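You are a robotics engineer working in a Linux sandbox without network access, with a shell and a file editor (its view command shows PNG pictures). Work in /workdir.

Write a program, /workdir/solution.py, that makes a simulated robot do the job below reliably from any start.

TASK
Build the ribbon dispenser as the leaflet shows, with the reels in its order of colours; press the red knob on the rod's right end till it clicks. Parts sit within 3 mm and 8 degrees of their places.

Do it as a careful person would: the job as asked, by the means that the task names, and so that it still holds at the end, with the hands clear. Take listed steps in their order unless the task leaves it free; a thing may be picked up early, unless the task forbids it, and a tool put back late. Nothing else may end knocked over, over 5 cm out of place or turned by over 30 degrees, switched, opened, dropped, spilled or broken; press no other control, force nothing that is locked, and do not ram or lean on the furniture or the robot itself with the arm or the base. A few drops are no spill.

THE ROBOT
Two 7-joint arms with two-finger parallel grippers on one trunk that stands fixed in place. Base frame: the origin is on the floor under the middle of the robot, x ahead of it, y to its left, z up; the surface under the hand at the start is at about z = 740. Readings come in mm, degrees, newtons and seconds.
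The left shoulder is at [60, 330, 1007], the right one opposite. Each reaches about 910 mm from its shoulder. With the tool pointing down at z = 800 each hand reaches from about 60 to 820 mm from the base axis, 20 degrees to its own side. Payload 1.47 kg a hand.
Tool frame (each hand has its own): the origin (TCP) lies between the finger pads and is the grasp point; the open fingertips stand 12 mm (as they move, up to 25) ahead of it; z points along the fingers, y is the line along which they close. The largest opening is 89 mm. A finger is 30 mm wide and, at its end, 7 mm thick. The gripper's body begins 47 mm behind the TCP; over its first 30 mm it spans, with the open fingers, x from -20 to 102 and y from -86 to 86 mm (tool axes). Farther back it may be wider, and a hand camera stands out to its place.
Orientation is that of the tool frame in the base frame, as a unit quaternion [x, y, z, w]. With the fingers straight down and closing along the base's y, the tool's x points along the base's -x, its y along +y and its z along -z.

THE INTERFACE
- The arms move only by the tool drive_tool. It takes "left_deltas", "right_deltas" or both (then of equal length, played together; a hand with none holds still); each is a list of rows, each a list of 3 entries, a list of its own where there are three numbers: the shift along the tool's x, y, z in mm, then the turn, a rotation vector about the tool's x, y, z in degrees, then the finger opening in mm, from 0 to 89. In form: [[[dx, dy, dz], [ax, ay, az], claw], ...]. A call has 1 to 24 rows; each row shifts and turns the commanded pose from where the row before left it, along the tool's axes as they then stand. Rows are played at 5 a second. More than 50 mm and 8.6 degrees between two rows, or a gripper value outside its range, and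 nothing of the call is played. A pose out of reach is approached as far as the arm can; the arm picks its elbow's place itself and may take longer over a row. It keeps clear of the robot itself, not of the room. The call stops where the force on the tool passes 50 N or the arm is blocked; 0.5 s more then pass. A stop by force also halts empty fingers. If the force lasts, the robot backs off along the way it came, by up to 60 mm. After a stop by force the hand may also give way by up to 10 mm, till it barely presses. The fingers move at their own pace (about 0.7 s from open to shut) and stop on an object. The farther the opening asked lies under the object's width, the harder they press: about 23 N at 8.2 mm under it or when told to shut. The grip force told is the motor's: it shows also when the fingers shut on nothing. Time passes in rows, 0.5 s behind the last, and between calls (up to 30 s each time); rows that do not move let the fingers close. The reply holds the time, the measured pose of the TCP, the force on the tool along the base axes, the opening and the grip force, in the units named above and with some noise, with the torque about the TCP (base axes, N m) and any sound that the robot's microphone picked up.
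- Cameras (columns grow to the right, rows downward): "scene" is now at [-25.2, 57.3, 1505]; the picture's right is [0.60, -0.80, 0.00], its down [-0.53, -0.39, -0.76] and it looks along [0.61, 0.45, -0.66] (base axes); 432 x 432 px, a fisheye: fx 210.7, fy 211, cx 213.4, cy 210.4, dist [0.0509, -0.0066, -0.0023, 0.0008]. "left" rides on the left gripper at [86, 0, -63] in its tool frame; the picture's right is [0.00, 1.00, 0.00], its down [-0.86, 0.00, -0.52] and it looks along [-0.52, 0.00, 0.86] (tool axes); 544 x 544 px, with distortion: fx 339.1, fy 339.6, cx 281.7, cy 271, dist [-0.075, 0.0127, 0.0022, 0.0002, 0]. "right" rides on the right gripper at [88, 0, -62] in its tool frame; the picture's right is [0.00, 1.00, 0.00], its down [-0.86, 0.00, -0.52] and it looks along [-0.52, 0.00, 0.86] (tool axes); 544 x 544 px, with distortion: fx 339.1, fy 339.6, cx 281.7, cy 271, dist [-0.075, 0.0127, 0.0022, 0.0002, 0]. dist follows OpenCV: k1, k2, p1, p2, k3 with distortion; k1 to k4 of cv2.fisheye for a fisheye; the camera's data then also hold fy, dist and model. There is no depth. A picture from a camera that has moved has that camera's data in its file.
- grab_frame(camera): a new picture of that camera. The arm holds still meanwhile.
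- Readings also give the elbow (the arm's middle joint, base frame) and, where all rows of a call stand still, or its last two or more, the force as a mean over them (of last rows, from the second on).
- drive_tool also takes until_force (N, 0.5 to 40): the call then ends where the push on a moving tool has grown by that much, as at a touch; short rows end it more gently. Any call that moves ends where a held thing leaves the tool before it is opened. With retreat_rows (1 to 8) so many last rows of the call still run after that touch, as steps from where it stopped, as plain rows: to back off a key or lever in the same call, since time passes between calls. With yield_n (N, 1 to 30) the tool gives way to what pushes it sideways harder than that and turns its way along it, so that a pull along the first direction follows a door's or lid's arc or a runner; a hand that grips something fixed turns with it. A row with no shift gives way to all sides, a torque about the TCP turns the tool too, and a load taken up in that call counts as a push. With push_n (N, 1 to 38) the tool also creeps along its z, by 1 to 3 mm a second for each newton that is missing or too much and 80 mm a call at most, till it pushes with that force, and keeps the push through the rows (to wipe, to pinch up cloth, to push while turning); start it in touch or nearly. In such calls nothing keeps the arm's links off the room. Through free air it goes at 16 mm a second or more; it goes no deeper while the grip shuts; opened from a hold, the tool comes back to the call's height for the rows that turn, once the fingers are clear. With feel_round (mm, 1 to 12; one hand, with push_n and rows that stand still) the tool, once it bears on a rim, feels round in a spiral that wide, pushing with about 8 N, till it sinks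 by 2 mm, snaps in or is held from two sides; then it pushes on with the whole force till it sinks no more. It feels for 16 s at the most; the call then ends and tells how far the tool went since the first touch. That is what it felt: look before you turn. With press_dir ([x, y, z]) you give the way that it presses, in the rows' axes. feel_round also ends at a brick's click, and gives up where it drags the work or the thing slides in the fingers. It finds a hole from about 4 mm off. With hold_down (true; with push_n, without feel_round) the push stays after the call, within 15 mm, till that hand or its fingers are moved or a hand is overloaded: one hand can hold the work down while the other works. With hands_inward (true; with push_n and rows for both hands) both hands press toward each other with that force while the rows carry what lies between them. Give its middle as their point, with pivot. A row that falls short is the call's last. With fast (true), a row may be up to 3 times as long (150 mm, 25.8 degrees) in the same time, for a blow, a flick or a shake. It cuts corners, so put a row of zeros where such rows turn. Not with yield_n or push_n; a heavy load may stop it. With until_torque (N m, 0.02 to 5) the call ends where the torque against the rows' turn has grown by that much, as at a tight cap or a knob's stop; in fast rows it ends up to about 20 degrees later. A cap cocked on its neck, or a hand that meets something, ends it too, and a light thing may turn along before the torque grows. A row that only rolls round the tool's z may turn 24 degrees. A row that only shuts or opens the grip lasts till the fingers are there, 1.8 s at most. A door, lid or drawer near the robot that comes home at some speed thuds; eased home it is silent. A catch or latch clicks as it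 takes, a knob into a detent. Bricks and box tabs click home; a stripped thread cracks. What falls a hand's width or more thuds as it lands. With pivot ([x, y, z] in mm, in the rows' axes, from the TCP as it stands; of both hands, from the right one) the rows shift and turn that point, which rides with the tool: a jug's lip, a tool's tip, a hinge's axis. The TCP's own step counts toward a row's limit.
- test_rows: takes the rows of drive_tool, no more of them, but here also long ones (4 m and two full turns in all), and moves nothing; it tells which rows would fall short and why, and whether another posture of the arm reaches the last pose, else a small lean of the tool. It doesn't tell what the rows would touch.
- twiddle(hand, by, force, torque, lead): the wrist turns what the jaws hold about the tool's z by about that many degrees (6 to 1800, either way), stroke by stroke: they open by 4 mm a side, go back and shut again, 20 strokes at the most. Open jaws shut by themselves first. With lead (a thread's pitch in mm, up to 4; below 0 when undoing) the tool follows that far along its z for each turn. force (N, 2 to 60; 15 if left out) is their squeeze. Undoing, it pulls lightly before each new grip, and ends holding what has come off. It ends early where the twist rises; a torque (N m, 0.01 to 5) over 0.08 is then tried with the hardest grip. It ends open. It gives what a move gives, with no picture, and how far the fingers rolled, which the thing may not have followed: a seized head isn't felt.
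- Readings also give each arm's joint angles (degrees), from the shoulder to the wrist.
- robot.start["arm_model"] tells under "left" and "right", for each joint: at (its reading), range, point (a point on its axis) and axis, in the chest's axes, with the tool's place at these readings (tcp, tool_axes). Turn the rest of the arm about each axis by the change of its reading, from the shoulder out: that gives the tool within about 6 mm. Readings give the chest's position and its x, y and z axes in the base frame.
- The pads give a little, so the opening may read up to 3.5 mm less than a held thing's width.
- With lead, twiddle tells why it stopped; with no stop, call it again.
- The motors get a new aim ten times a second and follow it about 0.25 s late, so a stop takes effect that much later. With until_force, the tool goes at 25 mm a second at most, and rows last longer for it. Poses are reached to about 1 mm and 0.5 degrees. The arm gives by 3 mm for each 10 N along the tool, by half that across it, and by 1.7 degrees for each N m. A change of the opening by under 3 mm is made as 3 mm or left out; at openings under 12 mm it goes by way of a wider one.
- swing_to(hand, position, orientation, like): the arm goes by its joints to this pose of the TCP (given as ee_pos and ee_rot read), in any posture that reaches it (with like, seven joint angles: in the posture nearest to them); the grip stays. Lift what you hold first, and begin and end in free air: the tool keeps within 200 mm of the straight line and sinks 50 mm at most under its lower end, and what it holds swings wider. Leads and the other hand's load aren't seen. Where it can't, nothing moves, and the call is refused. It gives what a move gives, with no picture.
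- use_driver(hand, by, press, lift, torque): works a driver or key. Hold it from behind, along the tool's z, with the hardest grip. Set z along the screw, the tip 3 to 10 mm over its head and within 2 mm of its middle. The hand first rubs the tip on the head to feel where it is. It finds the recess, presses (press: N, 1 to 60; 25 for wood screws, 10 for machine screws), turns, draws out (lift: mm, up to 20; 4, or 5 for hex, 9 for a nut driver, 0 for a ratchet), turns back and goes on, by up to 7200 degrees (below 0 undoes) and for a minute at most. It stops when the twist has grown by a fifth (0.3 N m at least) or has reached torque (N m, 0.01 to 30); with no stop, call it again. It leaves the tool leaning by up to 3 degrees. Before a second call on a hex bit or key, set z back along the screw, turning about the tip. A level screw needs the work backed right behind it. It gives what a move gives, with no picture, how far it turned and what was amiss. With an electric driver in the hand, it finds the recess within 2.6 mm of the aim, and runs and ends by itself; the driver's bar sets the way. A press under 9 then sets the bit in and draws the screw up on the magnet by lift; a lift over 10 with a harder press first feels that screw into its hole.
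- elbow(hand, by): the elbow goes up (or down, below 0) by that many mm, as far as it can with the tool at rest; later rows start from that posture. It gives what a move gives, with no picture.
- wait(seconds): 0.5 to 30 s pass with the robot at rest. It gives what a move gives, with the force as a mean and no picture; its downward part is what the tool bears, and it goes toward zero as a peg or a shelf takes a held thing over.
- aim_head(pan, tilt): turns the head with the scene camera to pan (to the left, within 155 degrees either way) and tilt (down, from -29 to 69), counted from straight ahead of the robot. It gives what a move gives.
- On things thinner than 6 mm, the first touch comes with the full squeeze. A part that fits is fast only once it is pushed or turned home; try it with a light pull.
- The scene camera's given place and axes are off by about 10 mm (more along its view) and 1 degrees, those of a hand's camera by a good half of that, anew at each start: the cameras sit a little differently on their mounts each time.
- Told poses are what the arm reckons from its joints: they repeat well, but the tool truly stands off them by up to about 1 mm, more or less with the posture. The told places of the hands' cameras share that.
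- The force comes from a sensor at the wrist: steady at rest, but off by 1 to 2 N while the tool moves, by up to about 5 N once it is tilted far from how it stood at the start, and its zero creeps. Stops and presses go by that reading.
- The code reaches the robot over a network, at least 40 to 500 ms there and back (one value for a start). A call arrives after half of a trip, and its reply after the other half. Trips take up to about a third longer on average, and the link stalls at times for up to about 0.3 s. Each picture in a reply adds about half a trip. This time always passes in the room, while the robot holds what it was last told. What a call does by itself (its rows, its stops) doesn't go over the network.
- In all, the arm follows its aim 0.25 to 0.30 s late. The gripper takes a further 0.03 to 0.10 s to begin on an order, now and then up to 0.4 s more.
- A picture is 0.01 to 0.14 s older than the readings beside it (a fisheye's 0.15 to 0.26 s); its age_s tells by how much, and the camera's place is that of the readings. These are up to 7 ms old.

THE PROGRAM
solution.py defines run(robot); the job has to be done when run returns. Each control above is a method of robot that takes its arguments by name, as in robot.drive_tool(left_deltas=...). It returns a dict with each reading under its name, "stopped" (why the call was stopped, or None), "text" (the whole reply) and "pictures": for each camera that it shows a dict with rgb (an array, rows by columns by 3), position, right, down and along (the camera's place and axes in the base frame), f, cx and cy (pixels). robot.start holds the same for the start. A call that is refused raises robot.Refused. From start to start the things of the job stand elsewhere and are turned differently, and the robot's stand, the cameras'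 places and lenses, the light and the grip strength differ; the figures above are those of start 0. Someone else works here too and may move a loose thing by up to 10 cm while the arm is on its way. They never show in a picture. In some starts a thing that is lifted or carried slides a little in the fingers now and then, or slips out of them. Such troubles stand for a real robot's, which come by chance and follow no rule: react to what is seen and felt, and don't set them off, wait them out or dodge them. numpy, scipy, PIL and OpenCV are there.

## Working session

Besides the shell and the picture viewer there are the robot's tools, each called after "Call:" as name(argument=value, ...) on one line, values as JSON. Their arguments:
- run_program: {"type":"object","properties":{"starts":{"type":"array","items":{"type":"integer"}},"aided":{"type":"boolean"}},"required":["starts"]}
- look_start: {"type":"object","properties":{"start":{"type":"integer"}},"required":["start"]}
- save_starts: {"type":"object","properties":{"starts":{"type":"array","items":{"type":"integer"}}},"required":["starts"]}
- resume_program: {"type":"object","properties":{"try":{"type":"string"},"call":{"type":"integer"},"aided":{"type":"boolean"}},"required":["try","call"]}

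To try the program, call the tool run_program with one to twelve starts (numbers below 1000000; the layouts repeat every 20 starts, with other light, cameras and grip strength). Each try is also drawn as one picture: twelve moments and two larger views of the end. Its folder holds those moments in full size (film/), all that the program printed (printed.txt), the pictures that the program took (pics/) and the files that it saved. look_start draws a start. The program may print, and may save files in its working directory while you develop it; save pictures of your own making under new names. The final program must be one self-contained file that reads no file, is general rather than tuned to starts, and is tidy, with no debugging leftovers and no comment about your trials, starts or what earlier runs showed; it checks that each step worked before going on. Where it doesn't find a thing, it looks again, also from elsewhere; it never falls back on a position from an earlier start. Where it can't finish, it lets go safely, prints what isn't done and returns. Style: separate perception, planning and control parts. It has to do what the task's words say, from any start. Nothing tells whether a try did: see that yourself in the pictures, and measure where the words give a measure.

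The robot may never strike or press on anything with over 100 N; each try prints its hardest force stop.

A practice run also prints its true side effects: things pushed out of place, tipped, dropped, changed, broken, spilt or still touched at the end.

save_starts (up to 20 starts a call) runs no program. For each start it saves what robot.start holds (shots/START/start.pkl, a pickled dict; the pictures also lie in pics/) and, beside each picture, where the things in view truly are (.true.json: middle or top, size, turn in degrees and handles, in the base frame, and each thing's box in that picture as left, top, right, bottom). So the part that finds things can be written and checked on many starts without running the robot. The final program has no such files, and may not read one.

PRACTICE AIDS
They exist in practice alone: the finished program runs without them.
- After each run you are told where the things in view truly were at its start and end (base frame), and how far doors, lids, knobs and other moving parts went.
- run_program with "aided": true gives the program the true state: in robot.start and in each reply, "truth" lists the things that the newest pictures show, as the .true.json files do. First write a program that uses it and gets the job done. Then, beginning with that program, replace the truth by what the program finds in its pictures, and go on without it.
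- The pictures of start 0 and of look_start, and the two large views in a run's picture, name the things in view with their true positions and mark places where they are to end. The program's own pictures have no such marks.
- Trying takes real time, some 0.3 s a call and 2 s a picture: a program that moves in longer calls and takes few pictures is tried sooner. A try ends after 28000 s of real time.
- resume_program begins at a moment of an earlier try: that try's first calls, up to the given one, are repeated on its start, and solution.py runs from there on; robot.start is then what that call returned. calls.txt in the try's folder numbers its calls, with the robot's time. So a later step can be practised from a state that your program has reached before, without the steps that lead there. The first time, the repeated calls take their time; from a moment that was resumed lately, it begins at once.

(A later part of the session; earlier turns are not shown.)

```bash
cd /workdir && cat src/g_job.py src/z_dev.py dev/build.py dev/snap.py dev/lg.sh dev/t6.py dev/t7.py
```

```text
# ---------------------------------------------------------------------------
# The job
# ---------------------------------------------------------------------------

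ATTEMPTS = 5
HOVER = 70.0                                    # how far back a hand stops to look before it grips
TOOL_SLACK = (0.4, 0.4, 0.4, 0.1, 0.1, 0.1)     # how far a tool may stand off its reading
SURVEY = [("left", (520, 230), 440, 12, 17), ("right", (520, -120), 440, -3, 17),
          ("left", (680, 260), 440, 15, 30), ("right", (680, -60), 400, 0, 30),
          ("left", (600, 520), 440, 25, 25), ("right", (450, -260), 300, -70, 15),
          ("left", (450, 330), 330, 60, 15), ("right", (450, 20), 320, -25, 15),
          ("right", (450, -200), 330, -40, 15), ("left", (480, 100), 280, 35, 25)]
ON_BOARD = {"reel": (1.5, 0.7, 0.5, 0, 2, 2), "divider": (0.5, 0.5, 0.5, 0.7, 2, 1), "cheek": (0.5, 0.5, 0.5, 0.7, 2, 1),
            "rod": (3, 0.7, 0.7, 0, 0.4, 0.4), "knob": (3, 0.7, 0.7, 0, 2, 2), "bar": (2, 0.7, 0.7, 0, 0.4, 0.4)}
# From a part's place on the board: where it waits to be gauged, then the heights where it is lined up, and how well.
PLATE_APPROACH = ((0, 0, 46), ((20, 0.9), (12.5, 0.35)))
APPROACH = {"cheek": PLATE_APPROACH, "divider": PLATE_APPROACH, "reel": ((0, 0, 51), ((45, 0.5),)),
            "bar": ((0, -22, 45), ((13, 0.35),))}


class Trouble(Exception):
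    """Something that the robot can't put right."""


class Job:
    def __init__(self, robot):
        self.arms, self.scene = Arms(robot), Scene()
        self.planner = Planner(self.scene, self.arms)
        self.tools, self.latest, self.order, self.hold = {}, {}, None, {}

    @property
    def board(self):
        return self.scene.the("board")

    # Moving and looking

    def move(self, hand, goal, opening=None):
        """Takes a hand to the goal by a clear way; the other hand makes room if it has to."""
        opening = self.arms.claw[hand] if opening is None else opening
        for _ in range(3):
            poses, short = self.planner.route(hand, goal, opening)
            if short > 0:
                self.retire(OTHER[hand])
                poses, short = self.planner.route(hand, goal, opening)
            if not poses:
                break
            self.arms.claw[hand] = opening
            if not self.arms.play(hand, poses + poses[-1:]):
                return
            self.arms.glide(hand, [raised(self.arms.aim[hand], 30)])
        raise Trouble(f"the {hand} hand can't get to where it is needed")

    def retire(self, hand):
        self.arms.play(hand, self.planner.route(hand, self.planner.rest(hand), self.arms.claw[hand])[0])

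    def look(self, *hands):
        for hand in HANDS:
            if hand not in self.tools or sum(apart(self.tools[hand][0].pose, self.arms.pose(hand))) > 0.4:
                self.tools[hand] = [Link(self.arms.pose(hand)), Link(np.eye(4), TOOL_SLACK)]
        openings = {hand: self.arms.width(hand) for hand in HANDS}
        for hand in hands:
            self.latest[hand] = View(self.arms.picture(hand), hand, self.scene.mounts[hand], self.scene.lenses[hand],
                                     dict(self.tools), openings)
        return [self.latest[hand] for hand in hands]

    def watch(self, hand, points, yaw, pitch, distance=260):
        """Looks at the points from about this side; the yaw counts from the board's x axis."""
        yaw += yaw_of(self.board.pose())
        wishes = [(abs(a) / 15 + abs(b) / 10 + c / 30, distance + c, yaw + a, pitch + b)
                  for a in range(-45, 46, 15) for b in (-20, -10, 0, 8) for c in (0, 30, 60, 100)]
        self.move(hand, self.planner.vantage(hand, self.latest[hand], points, wishes), OPEN)
        return self.look(hand)

    def survey(self):
        """Finds the cameras' places, the things, and the order of the colours."""
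        scene, views = self.scene, []
        for hand, spot, *where in SURVEY:
            self.move(hand, looking_at([*spot, scene.height], *where), OPEN)
            views += self.look(hand)
        scene.sight_cameras(views)
        for kind in ("board", *SEATS):
            if not scene.find(views, kind):
                raise Trouble(f"the {kind} is not to be seen")
        scene.calibrate(views)
        scene.learn_colours(views)
        scene.find_leaflets(views)
        self.order = scene.read_order(views)
        if not self.order:
            raise Trouble("the leaflet can't be read")
        return views

    def search(self, carrier):
        """Looks over the table for the board or a holder that is no longer where it was."""
        spot = carrier.pose()[:3, 3]
        hand = min(HANDS, key=lambda hand: (self.planner.held_by(hand) is not None, -SIDE[hand] * spot[1]))
        self.retire(OTHER[hand])
        views = []
        for side in (0, 70, -70):
            toward = bearing(hand, shift(*spot)) + SIDE[hand] * 25
            self.move(hand, looking_at(spot + [0, side, 0], 380, toward, 18), OPEN)
            views += self.look(hand)
            if self.scene.find(views, carrier.kind) and self.scene.follow(views, carrier):
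                return
        raise Trouble(f"the {carrier.kind} is not to be seen")

    # Taking and putting

    def take(self, hand, part, choose):
        """Grips a thing and lifts it. choose gives the turn of the thing and the hold on it."""
        arms, scene, grip = self.arms, self.scene, GRIPS[part.kind]
        carrier = part if part is self.board else part.parent
        for _ in range(ATTEMPTS):
            way, hold = choose()
            planned = part.pose() @ way @ hold
            self.move(hand, backed(planned, HOVER), OPEN)
            views = self.look(hand)
            if not (scene.follow(views, carrier) and scene.sees(views, part)):
                self.search(carrier)
                continue
            if part.kind == "knob" and scene.shows_bore(views[0], part):
                part.put(carrier, part.link.pose @ HALF_TURN, part.link.spread)
                continue
            tool = part.pose() @ way @ hold
            if sum(apart(tool, planned)) > 12:
                continue
            arms.claw[hand] = grip.opening
            arms.glide(hand, [backed(tool, HOVER - 15)], step=5)
            if not arms.feel(hand, backed(tool, 3), force=5, step=10):
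                arms.trim(hand, tool, -3 * tool[:3, 2], within=0.5)
                arms.glide(hand, [tool])
                arms.set_claw(hand, 0)
                if self.grips(hand, part) and self.draw_out(hand, part):
                    part.put(hand, inverse(hold), grip.play)
                    self.hold[hand] = hold
                    return
                arms.set_claw(hand, grip.opening)
            arms.glide(hand, [backed(arms.aim[hand], 50)])
        raise Trouble(f"the {part.kind} can't be gripped")

    def draw_out(self, hand, part):
        """Lifts a gripped thing. If its holder comes along, sets it down again and says so."""
        arms = self.arms
        start, unladen = arms.aim[hand], arms.force(hand)[2]
        for rise, steps in ((8, 6), (14, 6)):
            arms.wiggle(hand, rise * UP, steps)
            if unladen - arms.force(hand)[2] > GRIPS[part.kind].weight + 0.45:
                arms.glide(hand, [start], step=3)
                return False
        return True

    def grips(self, hand, part):
        return -4 < self.arms.width(hand) - GRIPS[part.kind].width < 2.5

    def let_go(self, hand, part, parent, pose, spread):
        self.arms.set_claw(hand, GRIPS[part.kind].release)
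        part.put(parent, pose, spread)
        self.arms.glide(hand, [backed(self.arms.aim[hand], 50)], step=12)

    def gauge(self, hand, part, views):
        """Measures board and held part in the views. Returns what turns a wished pose of the part on the board into the
        tool's pose, or None if the board had to be sought."""
        if not self.grips(hand, part):
            raise Trouble(f"the {part.kind} slipped")
        if not self.scene.follow(views, self.board):
            self.search(self.board)
            return None
        if not self.scene.gauge(views, part):
            raise Trouble(f"the {part.kind} is not seen between the fingers")
        self.scene.settle(views, [self.board, part] + self.scene.load(self.board), ((2, 2),))
        tools = views[0].tools
        tail = inverse(part.pose(tools)) @ tools[hand][0].pose
        return lambda pose: self.board.pose() @ pose @ tail

    def set_board(self, views):
        """Turns the board's front to the robot, at a site that leaves room for both hands."""
        board, grip, planner = self.board, GRIPS["board"], self.planner
        site = planner.site(self.scene.bare(views))
        if sum(apart(site, board.pose())) < 1:
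            return

        def cost(hand, hold):
            return sum(planner.best_way(hand, pose, grip.ways, hold, grip.opening, [board])[0]
                       for pose in (board.pose(), site))

        hand, hold = min(((hand, hold) for hand in HANDS for _, hold in grip.holds), key=lambda option: cost(*option))
        self.take(hand, board, lambda: (np.eye(4), hold))
        self.move(hand, raised(site, 20) @ hold)
        self.arms.feel(hand, raised(site, -4) @ hold, force=4, step=4)
        self.let_go(hand, board, self.scene.table, inverse(self.scene.table.pose()) @ site, ON_TABLE)
        self.move(hand, backed(site @ hold, HOVER + 30), OPEN)
        if not self.scene.follow(self.look(hand), board):
            self.search(board)

    def fetch(self, hand, part, place):
        self.take(hand, part, lambda: self.planner.grasp(hand, part, place)[1:])
        return place @ self.planner.place_way(hand, part, place, self.hold[hand])[1]

    def lower_in(self, hand, part, place):
        """Takes a part and lowers it into its place on the board."""
        arms, other = self.arms, OTHER[hand]
        waiting, gates = APPROACH[part.kind]
        place = self.fetch(hand, part, place)
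        for _ in range(ATTEMPTS):
            hover = self.board.pose() @ shift(*waiting) @ place
            self.move(hand, hover @ inverse(part.link.pose))
            points = np.vstack([carry(hover, part.shape.core[:60]), carry(self.board.pose() @ place, part.shape.core[:20])])
            tool_for = self.gauge(hand, part, self.watch(other, points, 90 - SIDE[other] * 70, 55) + self.look(hand))
            if tool_for is None or apart(tool_for(shift(*waiting) @ place), arms.aim[hand])[0] > 15:
                continue
            for gate, within in gates:
                if arms.feel(hand, tool_for(shift(z=gate) @ place), force=5):
                    break
                arms.trim(hand, tool_for(shift(z=gate) @ place), 3 * UP, within)
            else:
                arms.feel(hand, raised(arms.aim[hand], -gate - 3), force=4, step=3)
            if arms.pose(hand)[2, 3] - tool_for(place)[2, 3] < 2:
                break
            arms.glide(hand, [raised(arms.aim[hand], 20)], step=10)
        else:
            raise Trouble(f"the {part.kind} does not go into its place")
        self.let_go(hand, part, self.board, place, ON_BOARD[part.kind])
        views = self.look(other)
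        if not (self.scene.follow(views, self.board) and self.scene.sees(views, part)):
            raise Trouble(f"the {part.kind} is not seen in its place")

    # The steps of the leaflet

    def set_plates(self):
        for kind, slot in (("cheek", 5), ("cheek", 0), ("divider", 4), ("divider", 3), ("divider", 2), ("divider", 1)):
            spare = [part for part in self.scene.all_of(kind) if part.parent is not self.board]
            if not self.filled(SLOTS[slot]):
                self.lower_in("right", min(spare, key=lambda part: part.pose()[0, 3]), SLOTS[slot])

    def set_reels(self):
        for reel, bay in zip(self.order, BAYS):
            if reel.parent is not self.board:
                self.lower_in("left", reel, bay)

    def thread_rod(self):
        """Pushes the rod in from the left, stroke by stroke, while the other hand watches that the board stays."""
        arms, scene, rod = self.arms, self.scene, self.scene.the("rod")
        if rod.parent is self.board:
            return
        place, shaft = self.fetch("left", rod, ROD_PLACE), ROD_HALF - ROD_NECK
        hover = self.board.pose() @ shift(-shaft - 12) @ place
        self.move("left", hover @ inverse(rod.link.pose))
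        points = carry(hover, np.linspace(0, 150, 40)[:, None] * [1, 0, 0] + [0, 0, 5])[:28]
        tool_for = self.gauge("left", rod, self.watch("right", points, 100, 60) + self.watch("right", points, 130, 20))
        along = self.board.pose()[:3, 0]
        arms.trim("left", tool_for(shift(-shaft - 3) @ place), -3 * along, 0.5, carry(rod.link.pose, [ROD_HALF, 0, 0]))
        self.watch("right", carry(self.board.pose(), Box([30, -45, 14], [92, 45, 60]).skin(20)), 160, 45)
        for out in (150, 120, 90, 60, 30, -2):
            arms.feel("left", tool_for(shift(-out) @ place), force=4, step=6)
            scene.follow(self.look("right"), self.board)
        self.let_go("left", rod, self.board, place, ON_BOARD["rod"])
        views = self.look("right")
        scene.follow(views, self.board) and scene.sees(views, rod)

    def press_knob(self):
        """Presses the knob on while the other hand's shut fingers back the rod's head."""
        arms, scene, rod, knob = self.arms, self.scene, self.scene.the("rod"), self.scene.the("knob")
        if knob.parent is self.board:
            return
        place = self.fetch("right", knob, KNOB_PLACE)
        hover = self.board.pose() @ shift(25, 0, 40) @ place
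        self.move("right", hover @ inverse(knob.link.pose))
        views = self.watch("left", carry(hover, circle(-KNOB_HALF - 1, 8)[::4]), 20, 55) + self.look("right")
        tool_for = self.gauge("right", knob, views)
        along = self.board.pose()[:3, 0]
        back = self.board.pose() @ ROD_PLACE @ holds((-ROD_HALF - FINGER_HALF, 0, 0), 14, 0, (0,), (0,))[0][1]
        self.move("left", shift(*-10 * along) @ back, 0)
        arms.feel("left", back, force=2)
        arms.glide("right", [tool_for(shift(25) @ place)])
        arms.trim("right", tool_for(shift(19, 0, -1) @ place), 3 * along)
        for force in (12, 20, 30):
            arms.feel("right", tool_for(shift(-12, 0, -1) @ place), force=force, step=3)
            if arms.heard("click"):
                break
        self.let_go("right", knob, self.board, place, ON_BOARD["knob"])
        arms.glide("left", [shift(*-8 * along) @ arms.aim["left"], shift(*-8 * along) @ raised(arms.aim["left"], 50)])
        views = self.watch("right", carry(self.board.pose(), Box([-92, -45, 14], [105, 45, 60]).skin(20)), 100, 20)
        scene.follow(views, self.board) and scene.sees(views, knob) and scene.sees(views, rod)

    def set_bar(self):
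        bar = self.scene.the("bar")
        if bar.parent is not self.board:
            self.lower_in(min(HANDS, key=lambda hand: self.planner.grasp(hand, bar, BAR_PLACE)[0]), bar, BAR_PLACE)

    def filled(self, place):
        return any(apart(part.link.pose, place)[0] < 5 for part in self.scene.load(self.board))

    def build(self):
        self.set_board(self.survey())
        self.set_plates()
        self.set_reels()
        self.thread_rod()
        self.press_knob()
        self.set_bar()
        for hand in HANDS:
            self.retire(hand)


def run(robot):
    job = Job(robot)
    try:
        job.build()
    except Trouble as trouble:
        print("Not done:", trouble)


# ======================= development only =======================
import pickle, time, base64, zlib, traceback, os
np.set_printoptions(precision=2, suppress=True, linewidth=200)
DEV = dict(calls=0, log=[], job=None, snaps=[], truth=None, t0=time.time())
def log(*a):
    j = DEV['job']
    DEV['log'].append('[%d %.0f] ' % (DEV['calls'], j.arms.reading['t'] if j else 0) + ' '.join(str(x) for x in a))
def state_of(job):
    S = job.scene; L = lambda l: (l.pose, l.mean, l.spread)
    par = lambda t: t.parent if t.parent in HANDS else -1 if t.parent is S.table else S.things.index(t.parent)
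    return dict(things=[(t.kind, par(t), L(t.link), t.colour) for t in S.things], mounts={h: L(S.mounts[h]) for h in HANDS},
                lenses={h: S.lenses[h].error for h in HANDS}, table=L(S.table.link), leaflets=S.leaflets,
                order=[S.things.index(r) for r in job.order] if job.order else None, aim=dict(job.arms.aim), claw=dict(job.arms.claw),
                extra={k: copy.deepcopy(v) for k, v in vars(job).items() if k not in ('arms', 'scene', 'planner', 'tools', 'latest', 'order')},
                reading={k: v for k, v in job.arms.reading.items() if k not in ('pictures', 'truth', 'arm_model')})
def restore(job, st):
    S = job.scene
    def setl(l, v): l.pose, l.mean, l.spread = v
    S.things = [Thing(k, None, np.eye(4), (0,) * 6) for k, *_ in st['things']]
    for t, (k, p, l, c) in zip(S.things, st['things']):
        t.parent = p if p in HANDS else S.table if p == -1 else S.things[p]; setl(t.link, l); t.colour = c
    for h in HANDS: setl(S.mounts[h], st['mounts'][h]); S.lenses[h].error = st['lenses'][h]
    setl(S.table.link, st['table']); S.leaflets = st['leaflets']
    job.order = [S.things[i] for i in st['order']] if st['order'] else None
    job.arms.aim, job.arms.claw = dict(st['aim']), dict(st['claw'])
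    vars(job).update(st['extra'])
class Rec:
    def __init__(s, robot): s.r = robot; s.start = robot.start; s.Refused = robot.Refused
    def __getattr__(s, name):
        def call(**kw):
            DEV['calls'] += 1
            out = getattr(s.r, name)(**kw)
            if out.get('truth'): DEV['truth'] = out['truth']
            return out
        return call
def _wrap(cls, name, after=None, before=None):
    f = getattr(cls, name)
    def g(self, *a, **k):
        if before: before(self, *a, **k)
        out = f(self, *a, **k)
        if after: after(self, out, *a, **k)
        return out
    setattr(cls, name, g)
KNOWN = ('t:', 'left', 'right', 'chest', 'head pan')
def _played(A, out, hand, poses, **o):
    if not poses: return
    e = untwist(inverse(poses[-1]) @ A.pose(hand)); e[:3] = A.pose(hand)[:3, 3] - poses[-1][:3, 3]
    extra = [l for l in A.reading['text'].split('\n') if not l.startswith(KNOWN) and not l.startswith('stopped')]
    log(' ', hand[0], len(poses), o or '', 'p', A.pose(hand)[:3, 3].round(1), 'e', e.round(1), 'F', A.force(hand), 'w', A.width(hand), 'STOP ' + out[:70] if out else '', *extra)
_wrap(Arms, 'play', _played)
def _looked(job, out, *hands):
    n = DEV['calls'] - len(hands)
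    for v in out: n += 1; v.n = n
    DEV['snaps'].append(dict(call=DEV['calls'], state=state_of(job), truth=DEV['truth'], views=[dict(n=v.n, hand=v.hand, pic={k: x for k, x in v.picture.items() if k != 'rgb'}, openings=v.openings, tools={h: [l.pose for l in c] for h, c in v.tools.items()}) for v in out]))
_wrap(Job, 'look', _looked)
def _ns(views): return [v.n for v in views]
def _pp(p): return '%s yaw %.1f' % (p[:3, 3].round(1), yaw_of(p))
_wrap(Scene, 'follow', lambda S, out, views, c: log('follow', _ns(views), c.kind, out, _pp(c.pose()), 'moved', c.link.strayed()[[0, 1, 5]], 'agree %.2f' % agreement(traces_of(views, [c] + S.load(c), S.things)), 'slack', *[views[0].tools[v.hand][1].strayed() for v in views]))
_wrap(Scene, 'gauge', lambda S, out, views, p: log('gauge', _ns(views), p.kind, out, untwist(DEV['job'].hold[p.parent] @ p.link.pose), 'agree', *['%.2f' % agreement(traces_of([v], [p], S.things)) for v in views]))
_wrap(Scene, 'sees', lambda S, out, views, p: log('sees', _ns(views), p.kind, out, p.link.strayed(), 'agree %.2f' % agreement(traces_of(views, [p], S.things))))
_wrap(Scene, 'find', lambda S, out, views, k: log('find', k, out, _pp(S.the(k).pose()) if out else ''))
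_wrap(Scene, 'shows_bore', lambda S, out, v, k: log('bore', v.n, out))
_wrap(Planner, 'site', lambda P, out, *a: log('site', _pp(out)))
_wrap(Planner, 'grasp', lambda P, out, h, p, pl: log('grasp', h, p.kind, 'cost %.1f' % out[0], 'way', untwist(out[1])[3:].round(), 'hold', untwist(out[2] @ inverse(FINGERS_DOWN))[3:].round()))
_wrap(Planner, 'route', lambda P, out, h, *a: out[1] and log('route', h, 'short', out[1]))
def _step(name):
    def before(job, *a, **k):
        log('==', name, *[x.kind for x in a if isinstance(x, Thing)], 'real %.0f cpu %.0f' % (time.time() - DEV['t0'], time.process_time()))
        DEV.setdefault('marks', {})[DEV['calls']] = (name, state_of(job))
    if hasattr(Job, name): _wrap(Job, name, before=before)
for _n in ('set_board', 'lower_in', 'thread_rod', 'press_knob', 'search', 'inspect', 'recover'): _step(_n)
_init = Job.__init__
def _new(job, robot):
    _init(job, robot); DEV['job'] = job
    if RESUME:
        DEV['calls'], st = pickle.loads(zlib.decompress(base64.b64decode(RESUME)))
        restore(job, st); job.arms.reading = st['reading']
        for h in HANDS: job.latest[h] = View(dict(st['pics'][h], rgb=np.zeros((544, 544, 3), np.uint8)), h, job.scene.mounts[h], job.scene.lenses[h], {g: [Link()] for g in HANDS}, {})
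        job.survey = lambda: None; job.set_board = lambda *a: None
Job.__init__ = _new
_run = run
def run(robot):
    try: _run(Rec(robot))
    except Exception: print(traceback.format_exc()[-900:])
    finally:
        log('end real %.0f cpu %.0f' % (time.time() - DEV['t0'], time.process_time()))
        DEV.setdefault('marks', {})[DEV['calls']] = ('end', state_of(DEV['job']))
        open('log.txt', 'w').write('\n'.join(DEV['log']) + '\n')
        pickle.dump(dict(snaps=DEV['snaps'], marks=DEV['marks']), open('snaps.pkl', 'wb'))
        print(DEV['log'][-1])
"""build.py [final] | [RUN CALL] [extra.py]"""
import sys,glob,pickle,zlib,base64
a=sys.argv[1:]
src=''.join(open(f).read() for f in sorted(glob.glob('/workdir/src/[a-y]_*.py')))
if a[:1]!=['final']:
    extra=open(a.pop()).read() if a and a[-1].endswith('.py') else ''
    res=None
    if a:
        d=pickle.load(open(glob.glob(f'/workdir/runs/{a[0]}*/snaps.pkl')[0],'rb')); st=d['marks'][int(a[1])][1]
        st['pics']={v['hand']:v['pic'] for s in d['snaps'] for v in s['views']}
        res=base64.b64encode(zlib.compress(pickle.dumps((int(a[1]),st)))).decode()
    src+='\nRESUME=%r\n'%res+open('/workdir/src/z_dev.py').read()+'\n'+extra
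open('/workdir/solution.py','w').write(src)
compile(src,'s','exec')
exec(open('/workdir/dev/lib.py').read())
_z=open('/workdir/src/z_dev.py').read()
exec(_z[_z.index('def restore'):_z.index('class Rec')])
class Fake:
    def __init__(s,r): s.start=r
_cache={}
def snaps(run):
    d=glob.glob(f'/workdir/runs/{run}*/snaps.pkl')[0]
    if d not in _cache: _cache[d]=pickle.load(open(d,'rb'))
    return os.path.dirname(d),_cache[d]
def picfile(d,D,n):
    ns=[v['n'] for s in D['snaps'] for v in s['views']]
    fs=sorted((f for f in glob.glob(d+'/pics/*.png') if 'scene' not in f),key=lambda f:int(os.path.basename(f).split('_')[0]))
    return fs[len(fs)-len(ns)+ns.index(n)]
def load(run,*calls):
    """Job in the state of the last of these looks, with their views."""
    d,D=snaps(run); sn=[s for s in D['snaps'] if any(v['n'] in calls for v in s['views'])]
    st=sn[-1]['state']; J=Job(Fake(st['reading'])); restore(J,st); views=[]; made={}
    for s in sn:
        for v in s['views']:
            if v['n'] not in calls: continue
            rgb=np.array(Image.open(picfile(d,D,v['n'])).convert('RGB'))
            tools={h:made.setdefault((h,c[0].tobytes()),[Link(c[0]),Link(np.eye(4),TOOL_SLACK)]) for h,c in v['tools'].items()}
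            w=View(dict(v['pic'],rgb=rgb),v['hand'],J.scene.mounts[v['hand']],J.scene.lenses[v['hand']],tools,v['openings']); w.n=v['n']; views.append(w); J.latest[w.hand]=w
    J.truth=sn[-1]['truth']
    return J,views
def show(J,views,things=None,centre=None,r=130,sc=3,cols=None,out='/workdir/pics/a.png',raw=False):
    S=J.scene; tr=traces_of(views,things or S.things,S.things); ims=[]
    for v in views:
        for t in ([[],tr] if raw else [tr]):
            im=draw(v,t,sc,rot=False)
            if centre is not None:
                c=np.clip(v.project(np.array([centre]))[0],r,544-r).astype(int); im=im[(c[1]-r)*sc:(c[1]+r)*sc,(c[0]-r)*sc:(c[0]+r)*sc]
            ims.append(im[::-1,::-1])
    tile(ims,cols or min(len(ims),2),out)
#!/bin/bash
# lg.sh run from to
awk -v a=$2 -v b=$3 '{n=substr($1,2)+0; if(n>=a&&n<=b)print}' /workdir/runs/$1*/log.txt | sed 's/STOP stopped in row/STOP row/; s/(.* hand): the force on.*much//; s/{.until_force.: /f/; s/ slack.*//; s/  */ /g; s/\[ /[/g' | cut -c1-170
exec(open('/workdir/dev/lib.py').read())
def survey(s,names=('l0','r0','l1','r1','l2','r2','l3','r3')):
    S=Scene(); views=[]
    for n in names:
        d=pickle.load(open(f'data/s{s}/{n}.pkl','rb')); r=d['reply']; h=d['hand']
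        views.append(View(d['pic'],h,S.mounts[h],S.lenses[h],{g:[Link(toolpose(r,g)),Link(np.eye(4),[.4]*3+[.1]*3)] for g in HANDS},{g:r[g+'_gripper_width'] for g in HANDS}))
    return S,views
NAME={'board':'dispenser board','reel':'ribbon reel','divider':'reel divider','cheek':'end cheek','rod':'reel rod','knob':'rod knob','bar':'guide bar'}
if __name__=='__main__':
  for s in map(int,sys.argv[1:]):
    t0=time.time(); S,views=survey(s); S.sight_cameras(views); ok=[S.find(views,k) for k in('board',*SEATS)]; t1=time.time()
    sh=S.calibrate(views); t2=time.time(); S.learn_colours(views); S.find_leaflets(views); order=S.read_order(views); T=truth_of(s); E=[]
    for th in S.things:
        if th.kind in NAME:
            c=carry(th.pose(),th.shape.middle); d=min((np.array(t['centre'])-c for t in T if t['name']==NAME[th.kind]),key=np.linalg.norm,default=np.full(3,9.)); E.append(d)
    E=np.array(E); tb=[t for t in T if t['name']=='dispenser board'][0]; lf=[t for t in T if t['name']=='dispenser leaflet']
    print(s,all(ok),'t %.0f %.0f %.0f'%(t1-t0,t2-t1,time.time()-t2),'tab %.2f'%S.height,'mean',E.mean(0),'max',np.abs(E).max(0),'yaw %.1f'%wrap(yaw_of(S.the('board').pose())-tb['yaw']),'min',*['%s %.2f'%(k.kind,v) for k,v in sorted(sh.items(),key=lambda e:e[1])[:2]],[int(r.colour) for r in order] if order else None)
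    if os.environ.get('V'):
      for h in HANDS: print(h,S.mounts[h].strayed(),S.lenses[h].error)
      for v in views: print(v.hand,v.tools[v.hand][1].strayed())
      print(E.T)
    pickle.dump((S.mounts,S.lenses),open(f'data/cal{s}.pkl','wb'))
  tr=traces_of(views,S.things+S.fingers,S.things); tile([draw(v,tr,1.0 if 0 else 1) for v in views],4)
# offline planning check with a kinematic fake robot
exec(open('/workdir/dev/t6.py').read().split("if __name__")[0])
class Fake:
    def __init__(s,r): s.start=r
for s in map(int,sys.argv[1:]):
    f=f'data/scene{s}.pkl'
    S,views=survey(s); S.sight_cameras(views); ok=[S.find(views,k) for k in('board',*SEATS)]
    S.calibrate(views); S.learn_colours(views); S.find_leaflets(views); order=S.read_order(views)
    J=Job(Fake(pickle.load(open(f'data/s{s}/r3.pkl','rb'))['reply'])); J.scene=S; P=J.planner=Planner(S,J.arms)
    t0=time.time(); b=S.the('board'); here=b.pose(); site=P.site(S.bare(views)); t1=time.time()
    g=GRIPS['board']
    cs=[(round(sum(P.best_way(h,p,g.ways,hold,g.opening,[b])[0] for p in (here,site)),1),h[0]) for h in HANDS for _,hold in g.holds]
    b.link.pose=inverse(S.table.pose())@site
    out=[]
    for k,h,pl in (('cheek','right',SLOTS[0]),('cheek','right',SLOTS[5]),('divider','right',SLOTS[1]),('reel','left',BAYS[4]),('reel','left',BAYS[0]),('rod','left',ROD_PLACE),('knob','right',KNOB_PLACE),('bar','left',BAR_PLACE),('bar','right',BAR_PLACE)):
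        out.append('%s %.1f'%(k[:3],max(P.grasp(h,p,pl)[0] for p in S.all_of(k))))
        if k=='rod': S.things.remove(S.the('rod'))
    print(s,here[:2,3].round(),round(yaw_of(here)),'->',site[:2,3].round(),round(yaw_of(site)),'t %.0f %.0f'%(t1-t0,time.time()-t1),min(cs),*out,flush=True)
```

View /workdir/start0/pics/000_scene.png

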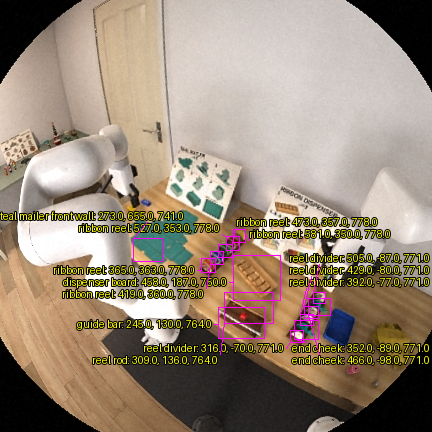

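```bash
cd /workdir && ls runs | tail -20 && ls pics | head -50 && grep -n '==' runs/010_start1/log.txt && cat dev/lib.py dev/mont.py
```

```text
007_start5
007_start6
007_start7
007_start8
007_start9
008_start10
008_start11
008_start12
008_start13
008_start14
008_start15
008_start16
008_start17
008_start18
008_start19
009_start0
010_start0
010_start1
010_start2
010_start3
a.png
b.png
c.png
scenes0.png
scenes1.png
15:[20 24] == set_board real 55 cpu 18
17:[20 24] == lower_in cheek real 55 cpu 18
44:[43 85] == lower_in cheek real 120 cpu 20
73:[67 126] == lower_in divider real 171 cpu 21
78:[69 129] == search plate holder real 174 cpu 21
113:[99 179] == lower_in divider real 240 cpu 24
137:[118 215] == lower_in divider real 292 cpu 26
163:[139 252] == lower_in divider real 346 cpu 28
190:[161 291] == lower_in reel real 402 cpu 30
225:[189 349] == lower_in reel real 460 cpu 33
262:[221 405] == lower_in reel real 522 cpu 39
289:[243 448] == lower_in reel real 560 cpu 41
321:[270 495] == lower_in reel real 610 cpu 45
344:[288 531] == thread_rod real 649 cpu 48
379:[323 602] == press_knob real 733 cpu 53
413:[350 650] == lower_in bar real 813 cpu 56
427:[363 679] == search board real 847 cpu 59
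import sys,pickle,glob,time,os
for _f in sorted(glob.glob('/workdir/src/[a-y]_*.py')): exec(compile(open(_f).read(),_f,'exec'))
from PIL import Image
np.set_printoptions(precision=2,suppress=True,linewidth=200)
def toolpose(r,h):
    T=shift(*r[h+'_ee_pos']); T[:3,:3]=Rotation.from_quat(r[h+'_ee_rot']).as_matrix(); return T
def draw(v,traces,sc=2,rot=True):
    im=cv2.resize(v.rgb,None,fx=sc,fy=sc,interpolation=cv2.INTER_CUBIC)
    for t in traces:
        if t.view is v and len(t.points)>2:
            off,w=t.measure(2.5); _,uv,_=t.project()
            for p,o,c in zip(uv,off,w):
                cv2.circle(im,tuple(np.round((p+.5)*sc-.5).astype(int).tolist()),1 if sc>1.5 else 0,(0,255,0) if abs(o)<.8 and c>.3 else (255,0,255) if c>.3 else (0,160,255),-1)
    return np.ascontiguousarray(im[::-1,::-1]) if rot else im
def tile(ims,cols,out='/workdir/pics/a.png'):
    h=max(i.shape[0] for i in ims); w=max(i.shape[1] for i in ims); W=np.zeros((h*((len(ims)+cols-1)//cols),w*cols,3),np.uint8)
    for k,i in enumerate(ims): W[k//cols*h:k//cols*h+i.shape[0],k%cols*w:k%cols*w+i.shape[1]]=i
    Image.fromarray(W).save(out)
def truth_of(s):
    T={}
    for f in sorted(glob.glob(f'/workdir/data/s{s}/[lr]?.pkl')):
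        for t in pickle.load(open(f,'rb'))['truth']: T[(t['name'],round(t['centre'][0]),round(t['centre'][1]))]=t
    return list(T.values())
import sys,pickle,numpy as np
from PIL import Image
# usage: mont.py out cols scale rot files...
out,cols,sc,rot=sys.argv[1],int(sys.argv[2]),float(sys.argv[3]),int(sys.argv[4])
ims=[]
for f in sys.argv[5:]:
    if f.endswith('.pkl'):
        d=pickle.load(open(f,'rb')); d=d.get('pic',d); im=Image.fromarray(d['rgb'])
    else: im=Image.open(f).convert('RGB')
    if rot: im=im.rotate(rot)
    ims.append(im.resize((int(im.width*sc),int(im.height*sc)),Image.BICUBIC))
w=max(i.width for i in ims);h=max(i.height for i in ims)
W=Image.new('RGB',(w*cols,h*((len(ims)+cols-1)//cols)))
for i,im in enumerate(ims): W.paste(im,((i%cols)*w,(i//cols)*h))
W.save(out)
```

```bash
cd /workdir && ls runs/010_start1 && ls runs/010_start1/film && cat runs/010_start1/printed.txt | head -20 && ls data/s0
```

```text
calls.txt
film
film.png
log.txt
pics
printed.txt
snaps.pkl
solution.py
00_0s.png
01_22s.png
02_79s.png
03_102s.png
04_129s.png
05_164s.png
06_231s.png
07_291s.png
08_360s.png
09_448s.png
10_624s.png
11_706s.png
Not done: the board is not to be seen
[371 705] end real 886 cpu 75
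calls.txt
film
film.png
l0.pkl
l1.pkl
l2.pkl
l3.pkl
pics
printed.txt
r0.pkl
r1.pkl
r2.pkl
r3.pkl
solution.py
```

```bash
cd /workdir && dev/lg.sh 010_start1 288 363
```

```text
[288 531] follow [288] board True [541.8 62. 740.1] yaw -71.0 moved [0.46 -0.78 0.07] agree 0.74
[288 531] sees [288] reel True [-0.83 -0.32 -0.03 0. 0.88 -1.04] agree 0.70
[288 531] == thread_rod real 649 cpu 48
[288 531] grasp left rod cost 5.3 way [0. 0. 0.] hold [0. 0. 0.]
[289 537] l 24 p [392.6 194.7 848.8] e [-0.2 -0.3 -0. -0.2 -0.1 0.2] F [-0.94 -0.32 -0.13] w 88.8 
[290 537] follow [290] rod holder True [386.6 90.6 740.1] yaw -75.6 moved [-0.61 0.43 -0.02] agree 0.71
[290 537] sees [290] rod True [0.63 0.09 0.1 0. 0.12 0.02] agree 0.71
[291 539] l 4 p [393.5 194.1 834.5] e [0.1 -0.6 0.2 -0.2 0.2 -0.2] F [-1. -0.4 0.3] w 35.6 
[292 542] l 7 f5} p [393.5 194.3 781.9] e [0. -0.3 -0.4 0.2 0.1 -0.2] F [-1. 0.1 -0.1] w 35.6 
[293 543] l 2 p [393.4 194.5 779.6] e [-0.1 -0.1 0.3 0.2 0.1 -0.2] F [-0.9 0. 0. ] w 35.6 
[294 544] l 3 p [393.4 194.5 779.7] e [-0. -0. 0.2 0. 0. -0. ] F [-0.89 -0.06 0.02] w 21.6 
[295 547] l 10 p [393.2 195.1 787.5] e [-0.2 0.6 -0.1 0. 0. -0. ] F [-0.86 -0.14 -0.19] w 21.6 
[296 550] l 10 p [393.4 194.6 800.9] e [0.1 -0.3 -0.6 0. 0. -0. ] F [-1.01 -0.23 -0.19] w 21.6 
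[297 554] l 14 p [459.1 336.7 799.2] e [0.3 -0.3 0. -0.3 -0.4 0.4] F [-0.94 -0.19 0.03] w 21.6 
[299 563] r 39 p [392.5 166.3 905.9] e [0.5 -0.1 -0.1 -0.1 -0.3 0.2] F [0.1 -0.31 -0.5 ] w 88.8 
[303 577] r 55 p [507.6 156. 951.5] e [0.7 -0.2 0.2 -0.1 0.1 0. ] F [0.21 -0.09 -0.36] w 88.8 
[304 577] follow [300, 304] board True [543.2 63.7 740.1] yaw -71.0 moved [-1.12 1.86 0.02] agree 0.70
[304 577] gauge [300, 304] rod True [0.48 -0.48 -1.46 0. -0.36 -0.07] agree 0.70 0.80
[305 579] l 2 p [463.5 330.3 800.4] e [0.3 -0.3 -0.6 0.4 -0. -0.2] F [-1.3 -0.3 -0.2] w 21.6 
[306 580] l 2 p [463.7 331.1 800.8] e [0.5 0.5 -0.2 -0.2 -0.1 0.2] F [-0.7 0. -0.1] w 21.6 
[307 583] r 9 p [562.1 -78.5 920.7] e [0.5 0.2 -0.1 -0.2 0.2 -0.1] F [0.28 -0.6 -0.97] w 88.8 
[309 585] l 7 f4} p [472.6 302.1 801.6] e [-0.3 -0.2 0.6 -0.2 -0.1 0.3] F [-1. -0.1 -0.2] w 21.6 
[310 585] follow [310] board True [542.8 62.7 740.1] yaw -70.9 moved [0.88 -0.72 0.11] agree 0.80
[311 588] l 7 f4} p [481.7 273.2 801.3] e [-0.2 0.5 0.3 0.4 -0. -0.1] F [-1.3 -0.4 -0.2] w 21.6 
[312 588] follow [312] board True [542.6 62.6 740.1] yaw -71.1 moved [0.03 -0.22 -0.2 ] agree 0.80
[313 590] l 7 f4} p [492.7 244.5 800.7] e [0.5 0. -0.3 -0.1 -0. -0.2] F [-1.1 0.2 -0.2] w 21.6 
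[314 590] follow [314] board True [542.6 62.6 740.1] yaw -71.1 moved [-0.06 -0.01 -0. ] agree 0.81
[315 593] l 6 f4} p [502. 215.7 800.8] e [0.1 -0.4 -0.2 -0.2 -0.1 0.1] F [-0.7 0. 0. ] w 21.6 
[316 593] follow [316] board True [542.6 62.5 740.1] yaw -71.0 moved [0.15 -0.03 0.03] agree 0.81
[317 596] l 6 f4} p [511.7 187.4 801.6] e [0.1 -0.2 0.6 0.3 0. 0.1] F [-0.7 -0.3 -0.3] w 21.6 
[318 596] follow [318] board True [542.7 62.3 740.1] yaw -71.0 moved [0.12 0.01 0.02] agree 0.80
[319 598] l 7 f4} p [522.6 158.2 801. ] e [0.6 1. -0. -0.1 0.1 -0.3] F [-1.8 1.8 0.2] w 21.6 
[320 598] follow [320] board True [542.7 62.6 740.1] yaw -71.0 moved [-0.2 0.07 0.02] agree 0.78
[321 600] l 3 p [522.6 158.1 801. ] e [0.2 0.2 -0. -0. 0. -0.1] F [-1.13 0.41 -0.07] w 36.4 
[322 602] l 6 p [522.3 157.1 851.3] e [-0.3 -0.5 0.3 -0. 0. -0. ] F [-1.4 -0.5 -0.1] w 36.4 
[323 602] follow [323] board True [542.8 62.5 740.1] yaw -70.9 moved [0.09 0.09 0.06] agree 0.79
[323 602] sees [323] rod True [-1.69 0.45 0.28 0. -0.14 0.23] agree 0.51
[323 602] == press_knob real 733 cpu 53
[323 602] grasp right knob cost 9.7 way [-7. 0. 0.] hold [0. 0. 180.]
[323 602] route right short inf
[324 605] l 10 p [370.7 420.2 980.2] e [0.7 0.2 0.1 -0. 0.3 0.3] F [-0.7 -0.4 -0.4] w 36.4 
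[325 608] r 9 p [399.1 86.4 846.2] e [-0.2 0.6 -0.5 0.1 -0.1 0.1] F [0.04 -0.18 -0.99] w 88.8 
[326 608] follow [326] rod holder True [387. 89. 740.1] yaw -75.5 moved [1.66 0.03 0.14] agree 0.78
[326 608] sees [326] knob True [-0.42 0.02 0.04 0. -0.66 -0.31] agree 0.77
[326 608] bore 326 False
[327 609] r 4 p [398.4 83.9 831.8] e [0.4 0.1 -0. -0. 0. 0.2] F [0.4 -0.3 -0.9] w 28.8 
[328 612] r 7 f5} p [392.3 82.3 780.7] e [0.5 -0.1 0.5 0. 0. -0.3] F [0.2 -0.2 -0.7] w 28.8 
[329 613] r 2 p [391.3 82.3 777.3] e [-0.2 -0. 0.1 0. 0. -0.3] F [0.3 -0.2 -0.6] w 28.8 
[330 615] r 3 p [391.3 82.3 777.3] e [-0.1 -0. 0. 0. 0. -0.1] F [0.31 -0.27 -0.55] w 22.0 
[331 618] r 10 p [391.1 82.3 785.1] e [-0.2 -0. -0.2 0. 0. -0. ] F [0.23 -0.39 -0.79] w 22.0 
[332 620] r 10 p [391.1 82.4 798.7] e [-0.1 0.1 -0.5 0. 0. -0. ] F [0.32 -0.2 -0.88] w 22.0 
[333 624] r 14 p [593. -52.3 842.6] e [-0.6 -1.2 0.4 0.3 0.1 0.2] F [0.49 -0.31 -0.71] w 22.0 
[334 627] l 13 p [572.2 73.5 951.6] e [1.3 -0.1 0.7 0.1 -0. 0.2] F [-1.05 -0.66 -0.32] w 88.8 
[336 627] follow [335, 336] board True [543.1 64. 740.1] yaw -71.2 moved [-1.33 0.83 -0.27] agree 0.65
[336 627] gauge [335, 336] knob True [-0.53 -0.05 -0.04 -0.01 -0.36 -0.44] agree 0.64 0.67
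[337 630] l 8 p [521.6 184. 808.1] e [7.6 0.4 14.6 -1.3 -1.4 -0.3] F [0.81 3.27 22.3 ] w 0.0 STOP the hand bears on something
[338 632] l 3 p [513.6 183.1 823.8] e [-0.4 -0.5 0.3 -0.1 -0.2 -0.3] F [-1.1 -0.3 -0.2] w 0.0 
[339 633] l 3 p [514.6 183.8 793.1] e [0.6 0.2 -0.4 0. 0. -0.2] F [-0.74 -0.16 -0.42] w 0.0 
[340 635] l 4 f2} p [517.2 174.3 794.2] e [-0. 0.2 0.7 0. 0. 0.1] F [-1.2 0.3 0. ] w 0.0 
[341 636] r 3 p [593.7 -51.2 801.7] e [0. -0.5 -0.5 -0. 0.1 0.2] F [-0.1 -0.4 -0.8] w 22.0 
[342 637] r 2 p [591.8 -44.8 801.5] e [0.1 0.2 0.3 -0.1 0.1 -0.2] F [0.2 -0.4 -0.7] w 22.0 
[343 640] r 12 f12} p [581.6 -15.8 801.6] e [-0.2 -0.1 0.4 -0. -0.3 0.2] F [0. -2.3 -0.2] w 22.0 
[344 641] r 2 f20} p [581.5 -15.4 801.6] e [-0.3 0.3 0.4 -0.1 -0. -0.1] F [0.5 -1.4 -0.7] w 22.0 
[345 642] r 2 f30} p [581.6 -15.5 801.6] e [-0.2 0.2 0.4 -0.1 -0.2 -0.1] F [0.3 -0.8 -0.8] w 22.0 
[346 644] r 3 p [581.4 -15.5 800.4] e [-0.2 0. -1.1 -0. -0.1 -0. ] F [-0.19 -0.59 -0.73] w 35.6 
[347 645] r 6 p [582.2 -16.1 851. ] e [0.5 -0.3 0.3 -0. -0. 0.2] F [0.5 -0.4 -0.6] w 35.6 
[348 647] l 5 p [515. 181.6 843.9] e [0.4 -0.2 -0.1 0. -0.2 0. ] F [-1.2 -0.2 -0.3] w 0.0 
[349 650] r 7 p [533.9 20.6 939. ] e [-0.4 0.2 -0.3 0.1 0.2 0.1] F [-0.07 -0.53 -0.52] w 88.8 
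[350 650] follow [350] board False [543.1 64.1 740.1] yaw -71.2 moved [0. 0. 0.] agree 0.19
[350 650] grasp left bar cost 5.2 way [0. 0. 180.] hold [0. 0. 0.]
[350 650] grasp right bar cost 5.2 way [0. 0. 0.] hold [0. 0. 0.]
[350 650] == lower_in bar real 813 cpu 56
[350 650] grasp right bar cost 5.2 way [0. 0. 0.] hold [0. 0. 0.]
[352 661] r 43 p [355.3 81.6 852.7] e [-0.7 0.1 -1.2 -0.3 -0. -0.2] F [0.32 -0.17 -1.06] w 88.8 
[353 661] follow [353] rod holder True [387.4 89.1 740.1] yaw -75.6 moved [-0.03 0.44 -0.07] agree 0.72
[353 661] sees [353] bar True [-0.45 -0.13 -0.03 0. -0.02 0.09] agree 0.57
[354 663] r 4 p [356.6 82. 838.8] e [0.4 0.4 -0.2 -0.1 0.1 0.1] F [0.2 -0.4 -0.6] w 22.4 
[355 666] r 7 f5} p [355.9 81.8 787.5] e [-0.3 0.2 0.5 -0.1 0.1 0.1] F [0.4 -0.4 -0.8] w 22.4 
[356 667] r 2 p [356.2 81.9 784.6] e [-0. 0.3 0.6 -0.1 0.1 0.1] F [0.3 -0.1 -0.4] w 22.4 
[357 668] r 3 p [355.9 81.8 783.7] e [-0.3 0. -0.7 -0. 0. -0.5] F [0.25 -0.15 -0.92] w 7.6 
[358 671] r 10 p [356.3 81. 792. ] e [0.3 -0.8 0.1 -0. 0. -0.2] F [0.59 -0.3 -1.19] w 7.6 
[359 674] r 10 p [356.4 81.2 805.8] e [0.2 -0. -0.2 -0. 0. -0. ] F [0.25 -0.25 -1.18] w 7.6 
[360 676] r 7 p [481.8 43.2 827.6] e [-0.3 -0.2 -0.8 0.4 -0.3 0.2] F [0.24 -0.46 -0.46] w 7.6 
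[361 679] l 9 p [508.8 159.8 927.6] e [-0.3 0.6 -0.1 0.1 0.1 0.1] F [-1.52 -0.45 -0.29] w 88.8 
[363 679] follow [362, 363] board False [543.1 64.1 740.1] yaw -71.2 moved [0. 0. 0.] agree 0.20
[363 679] == search board real 847 cpu 59
```

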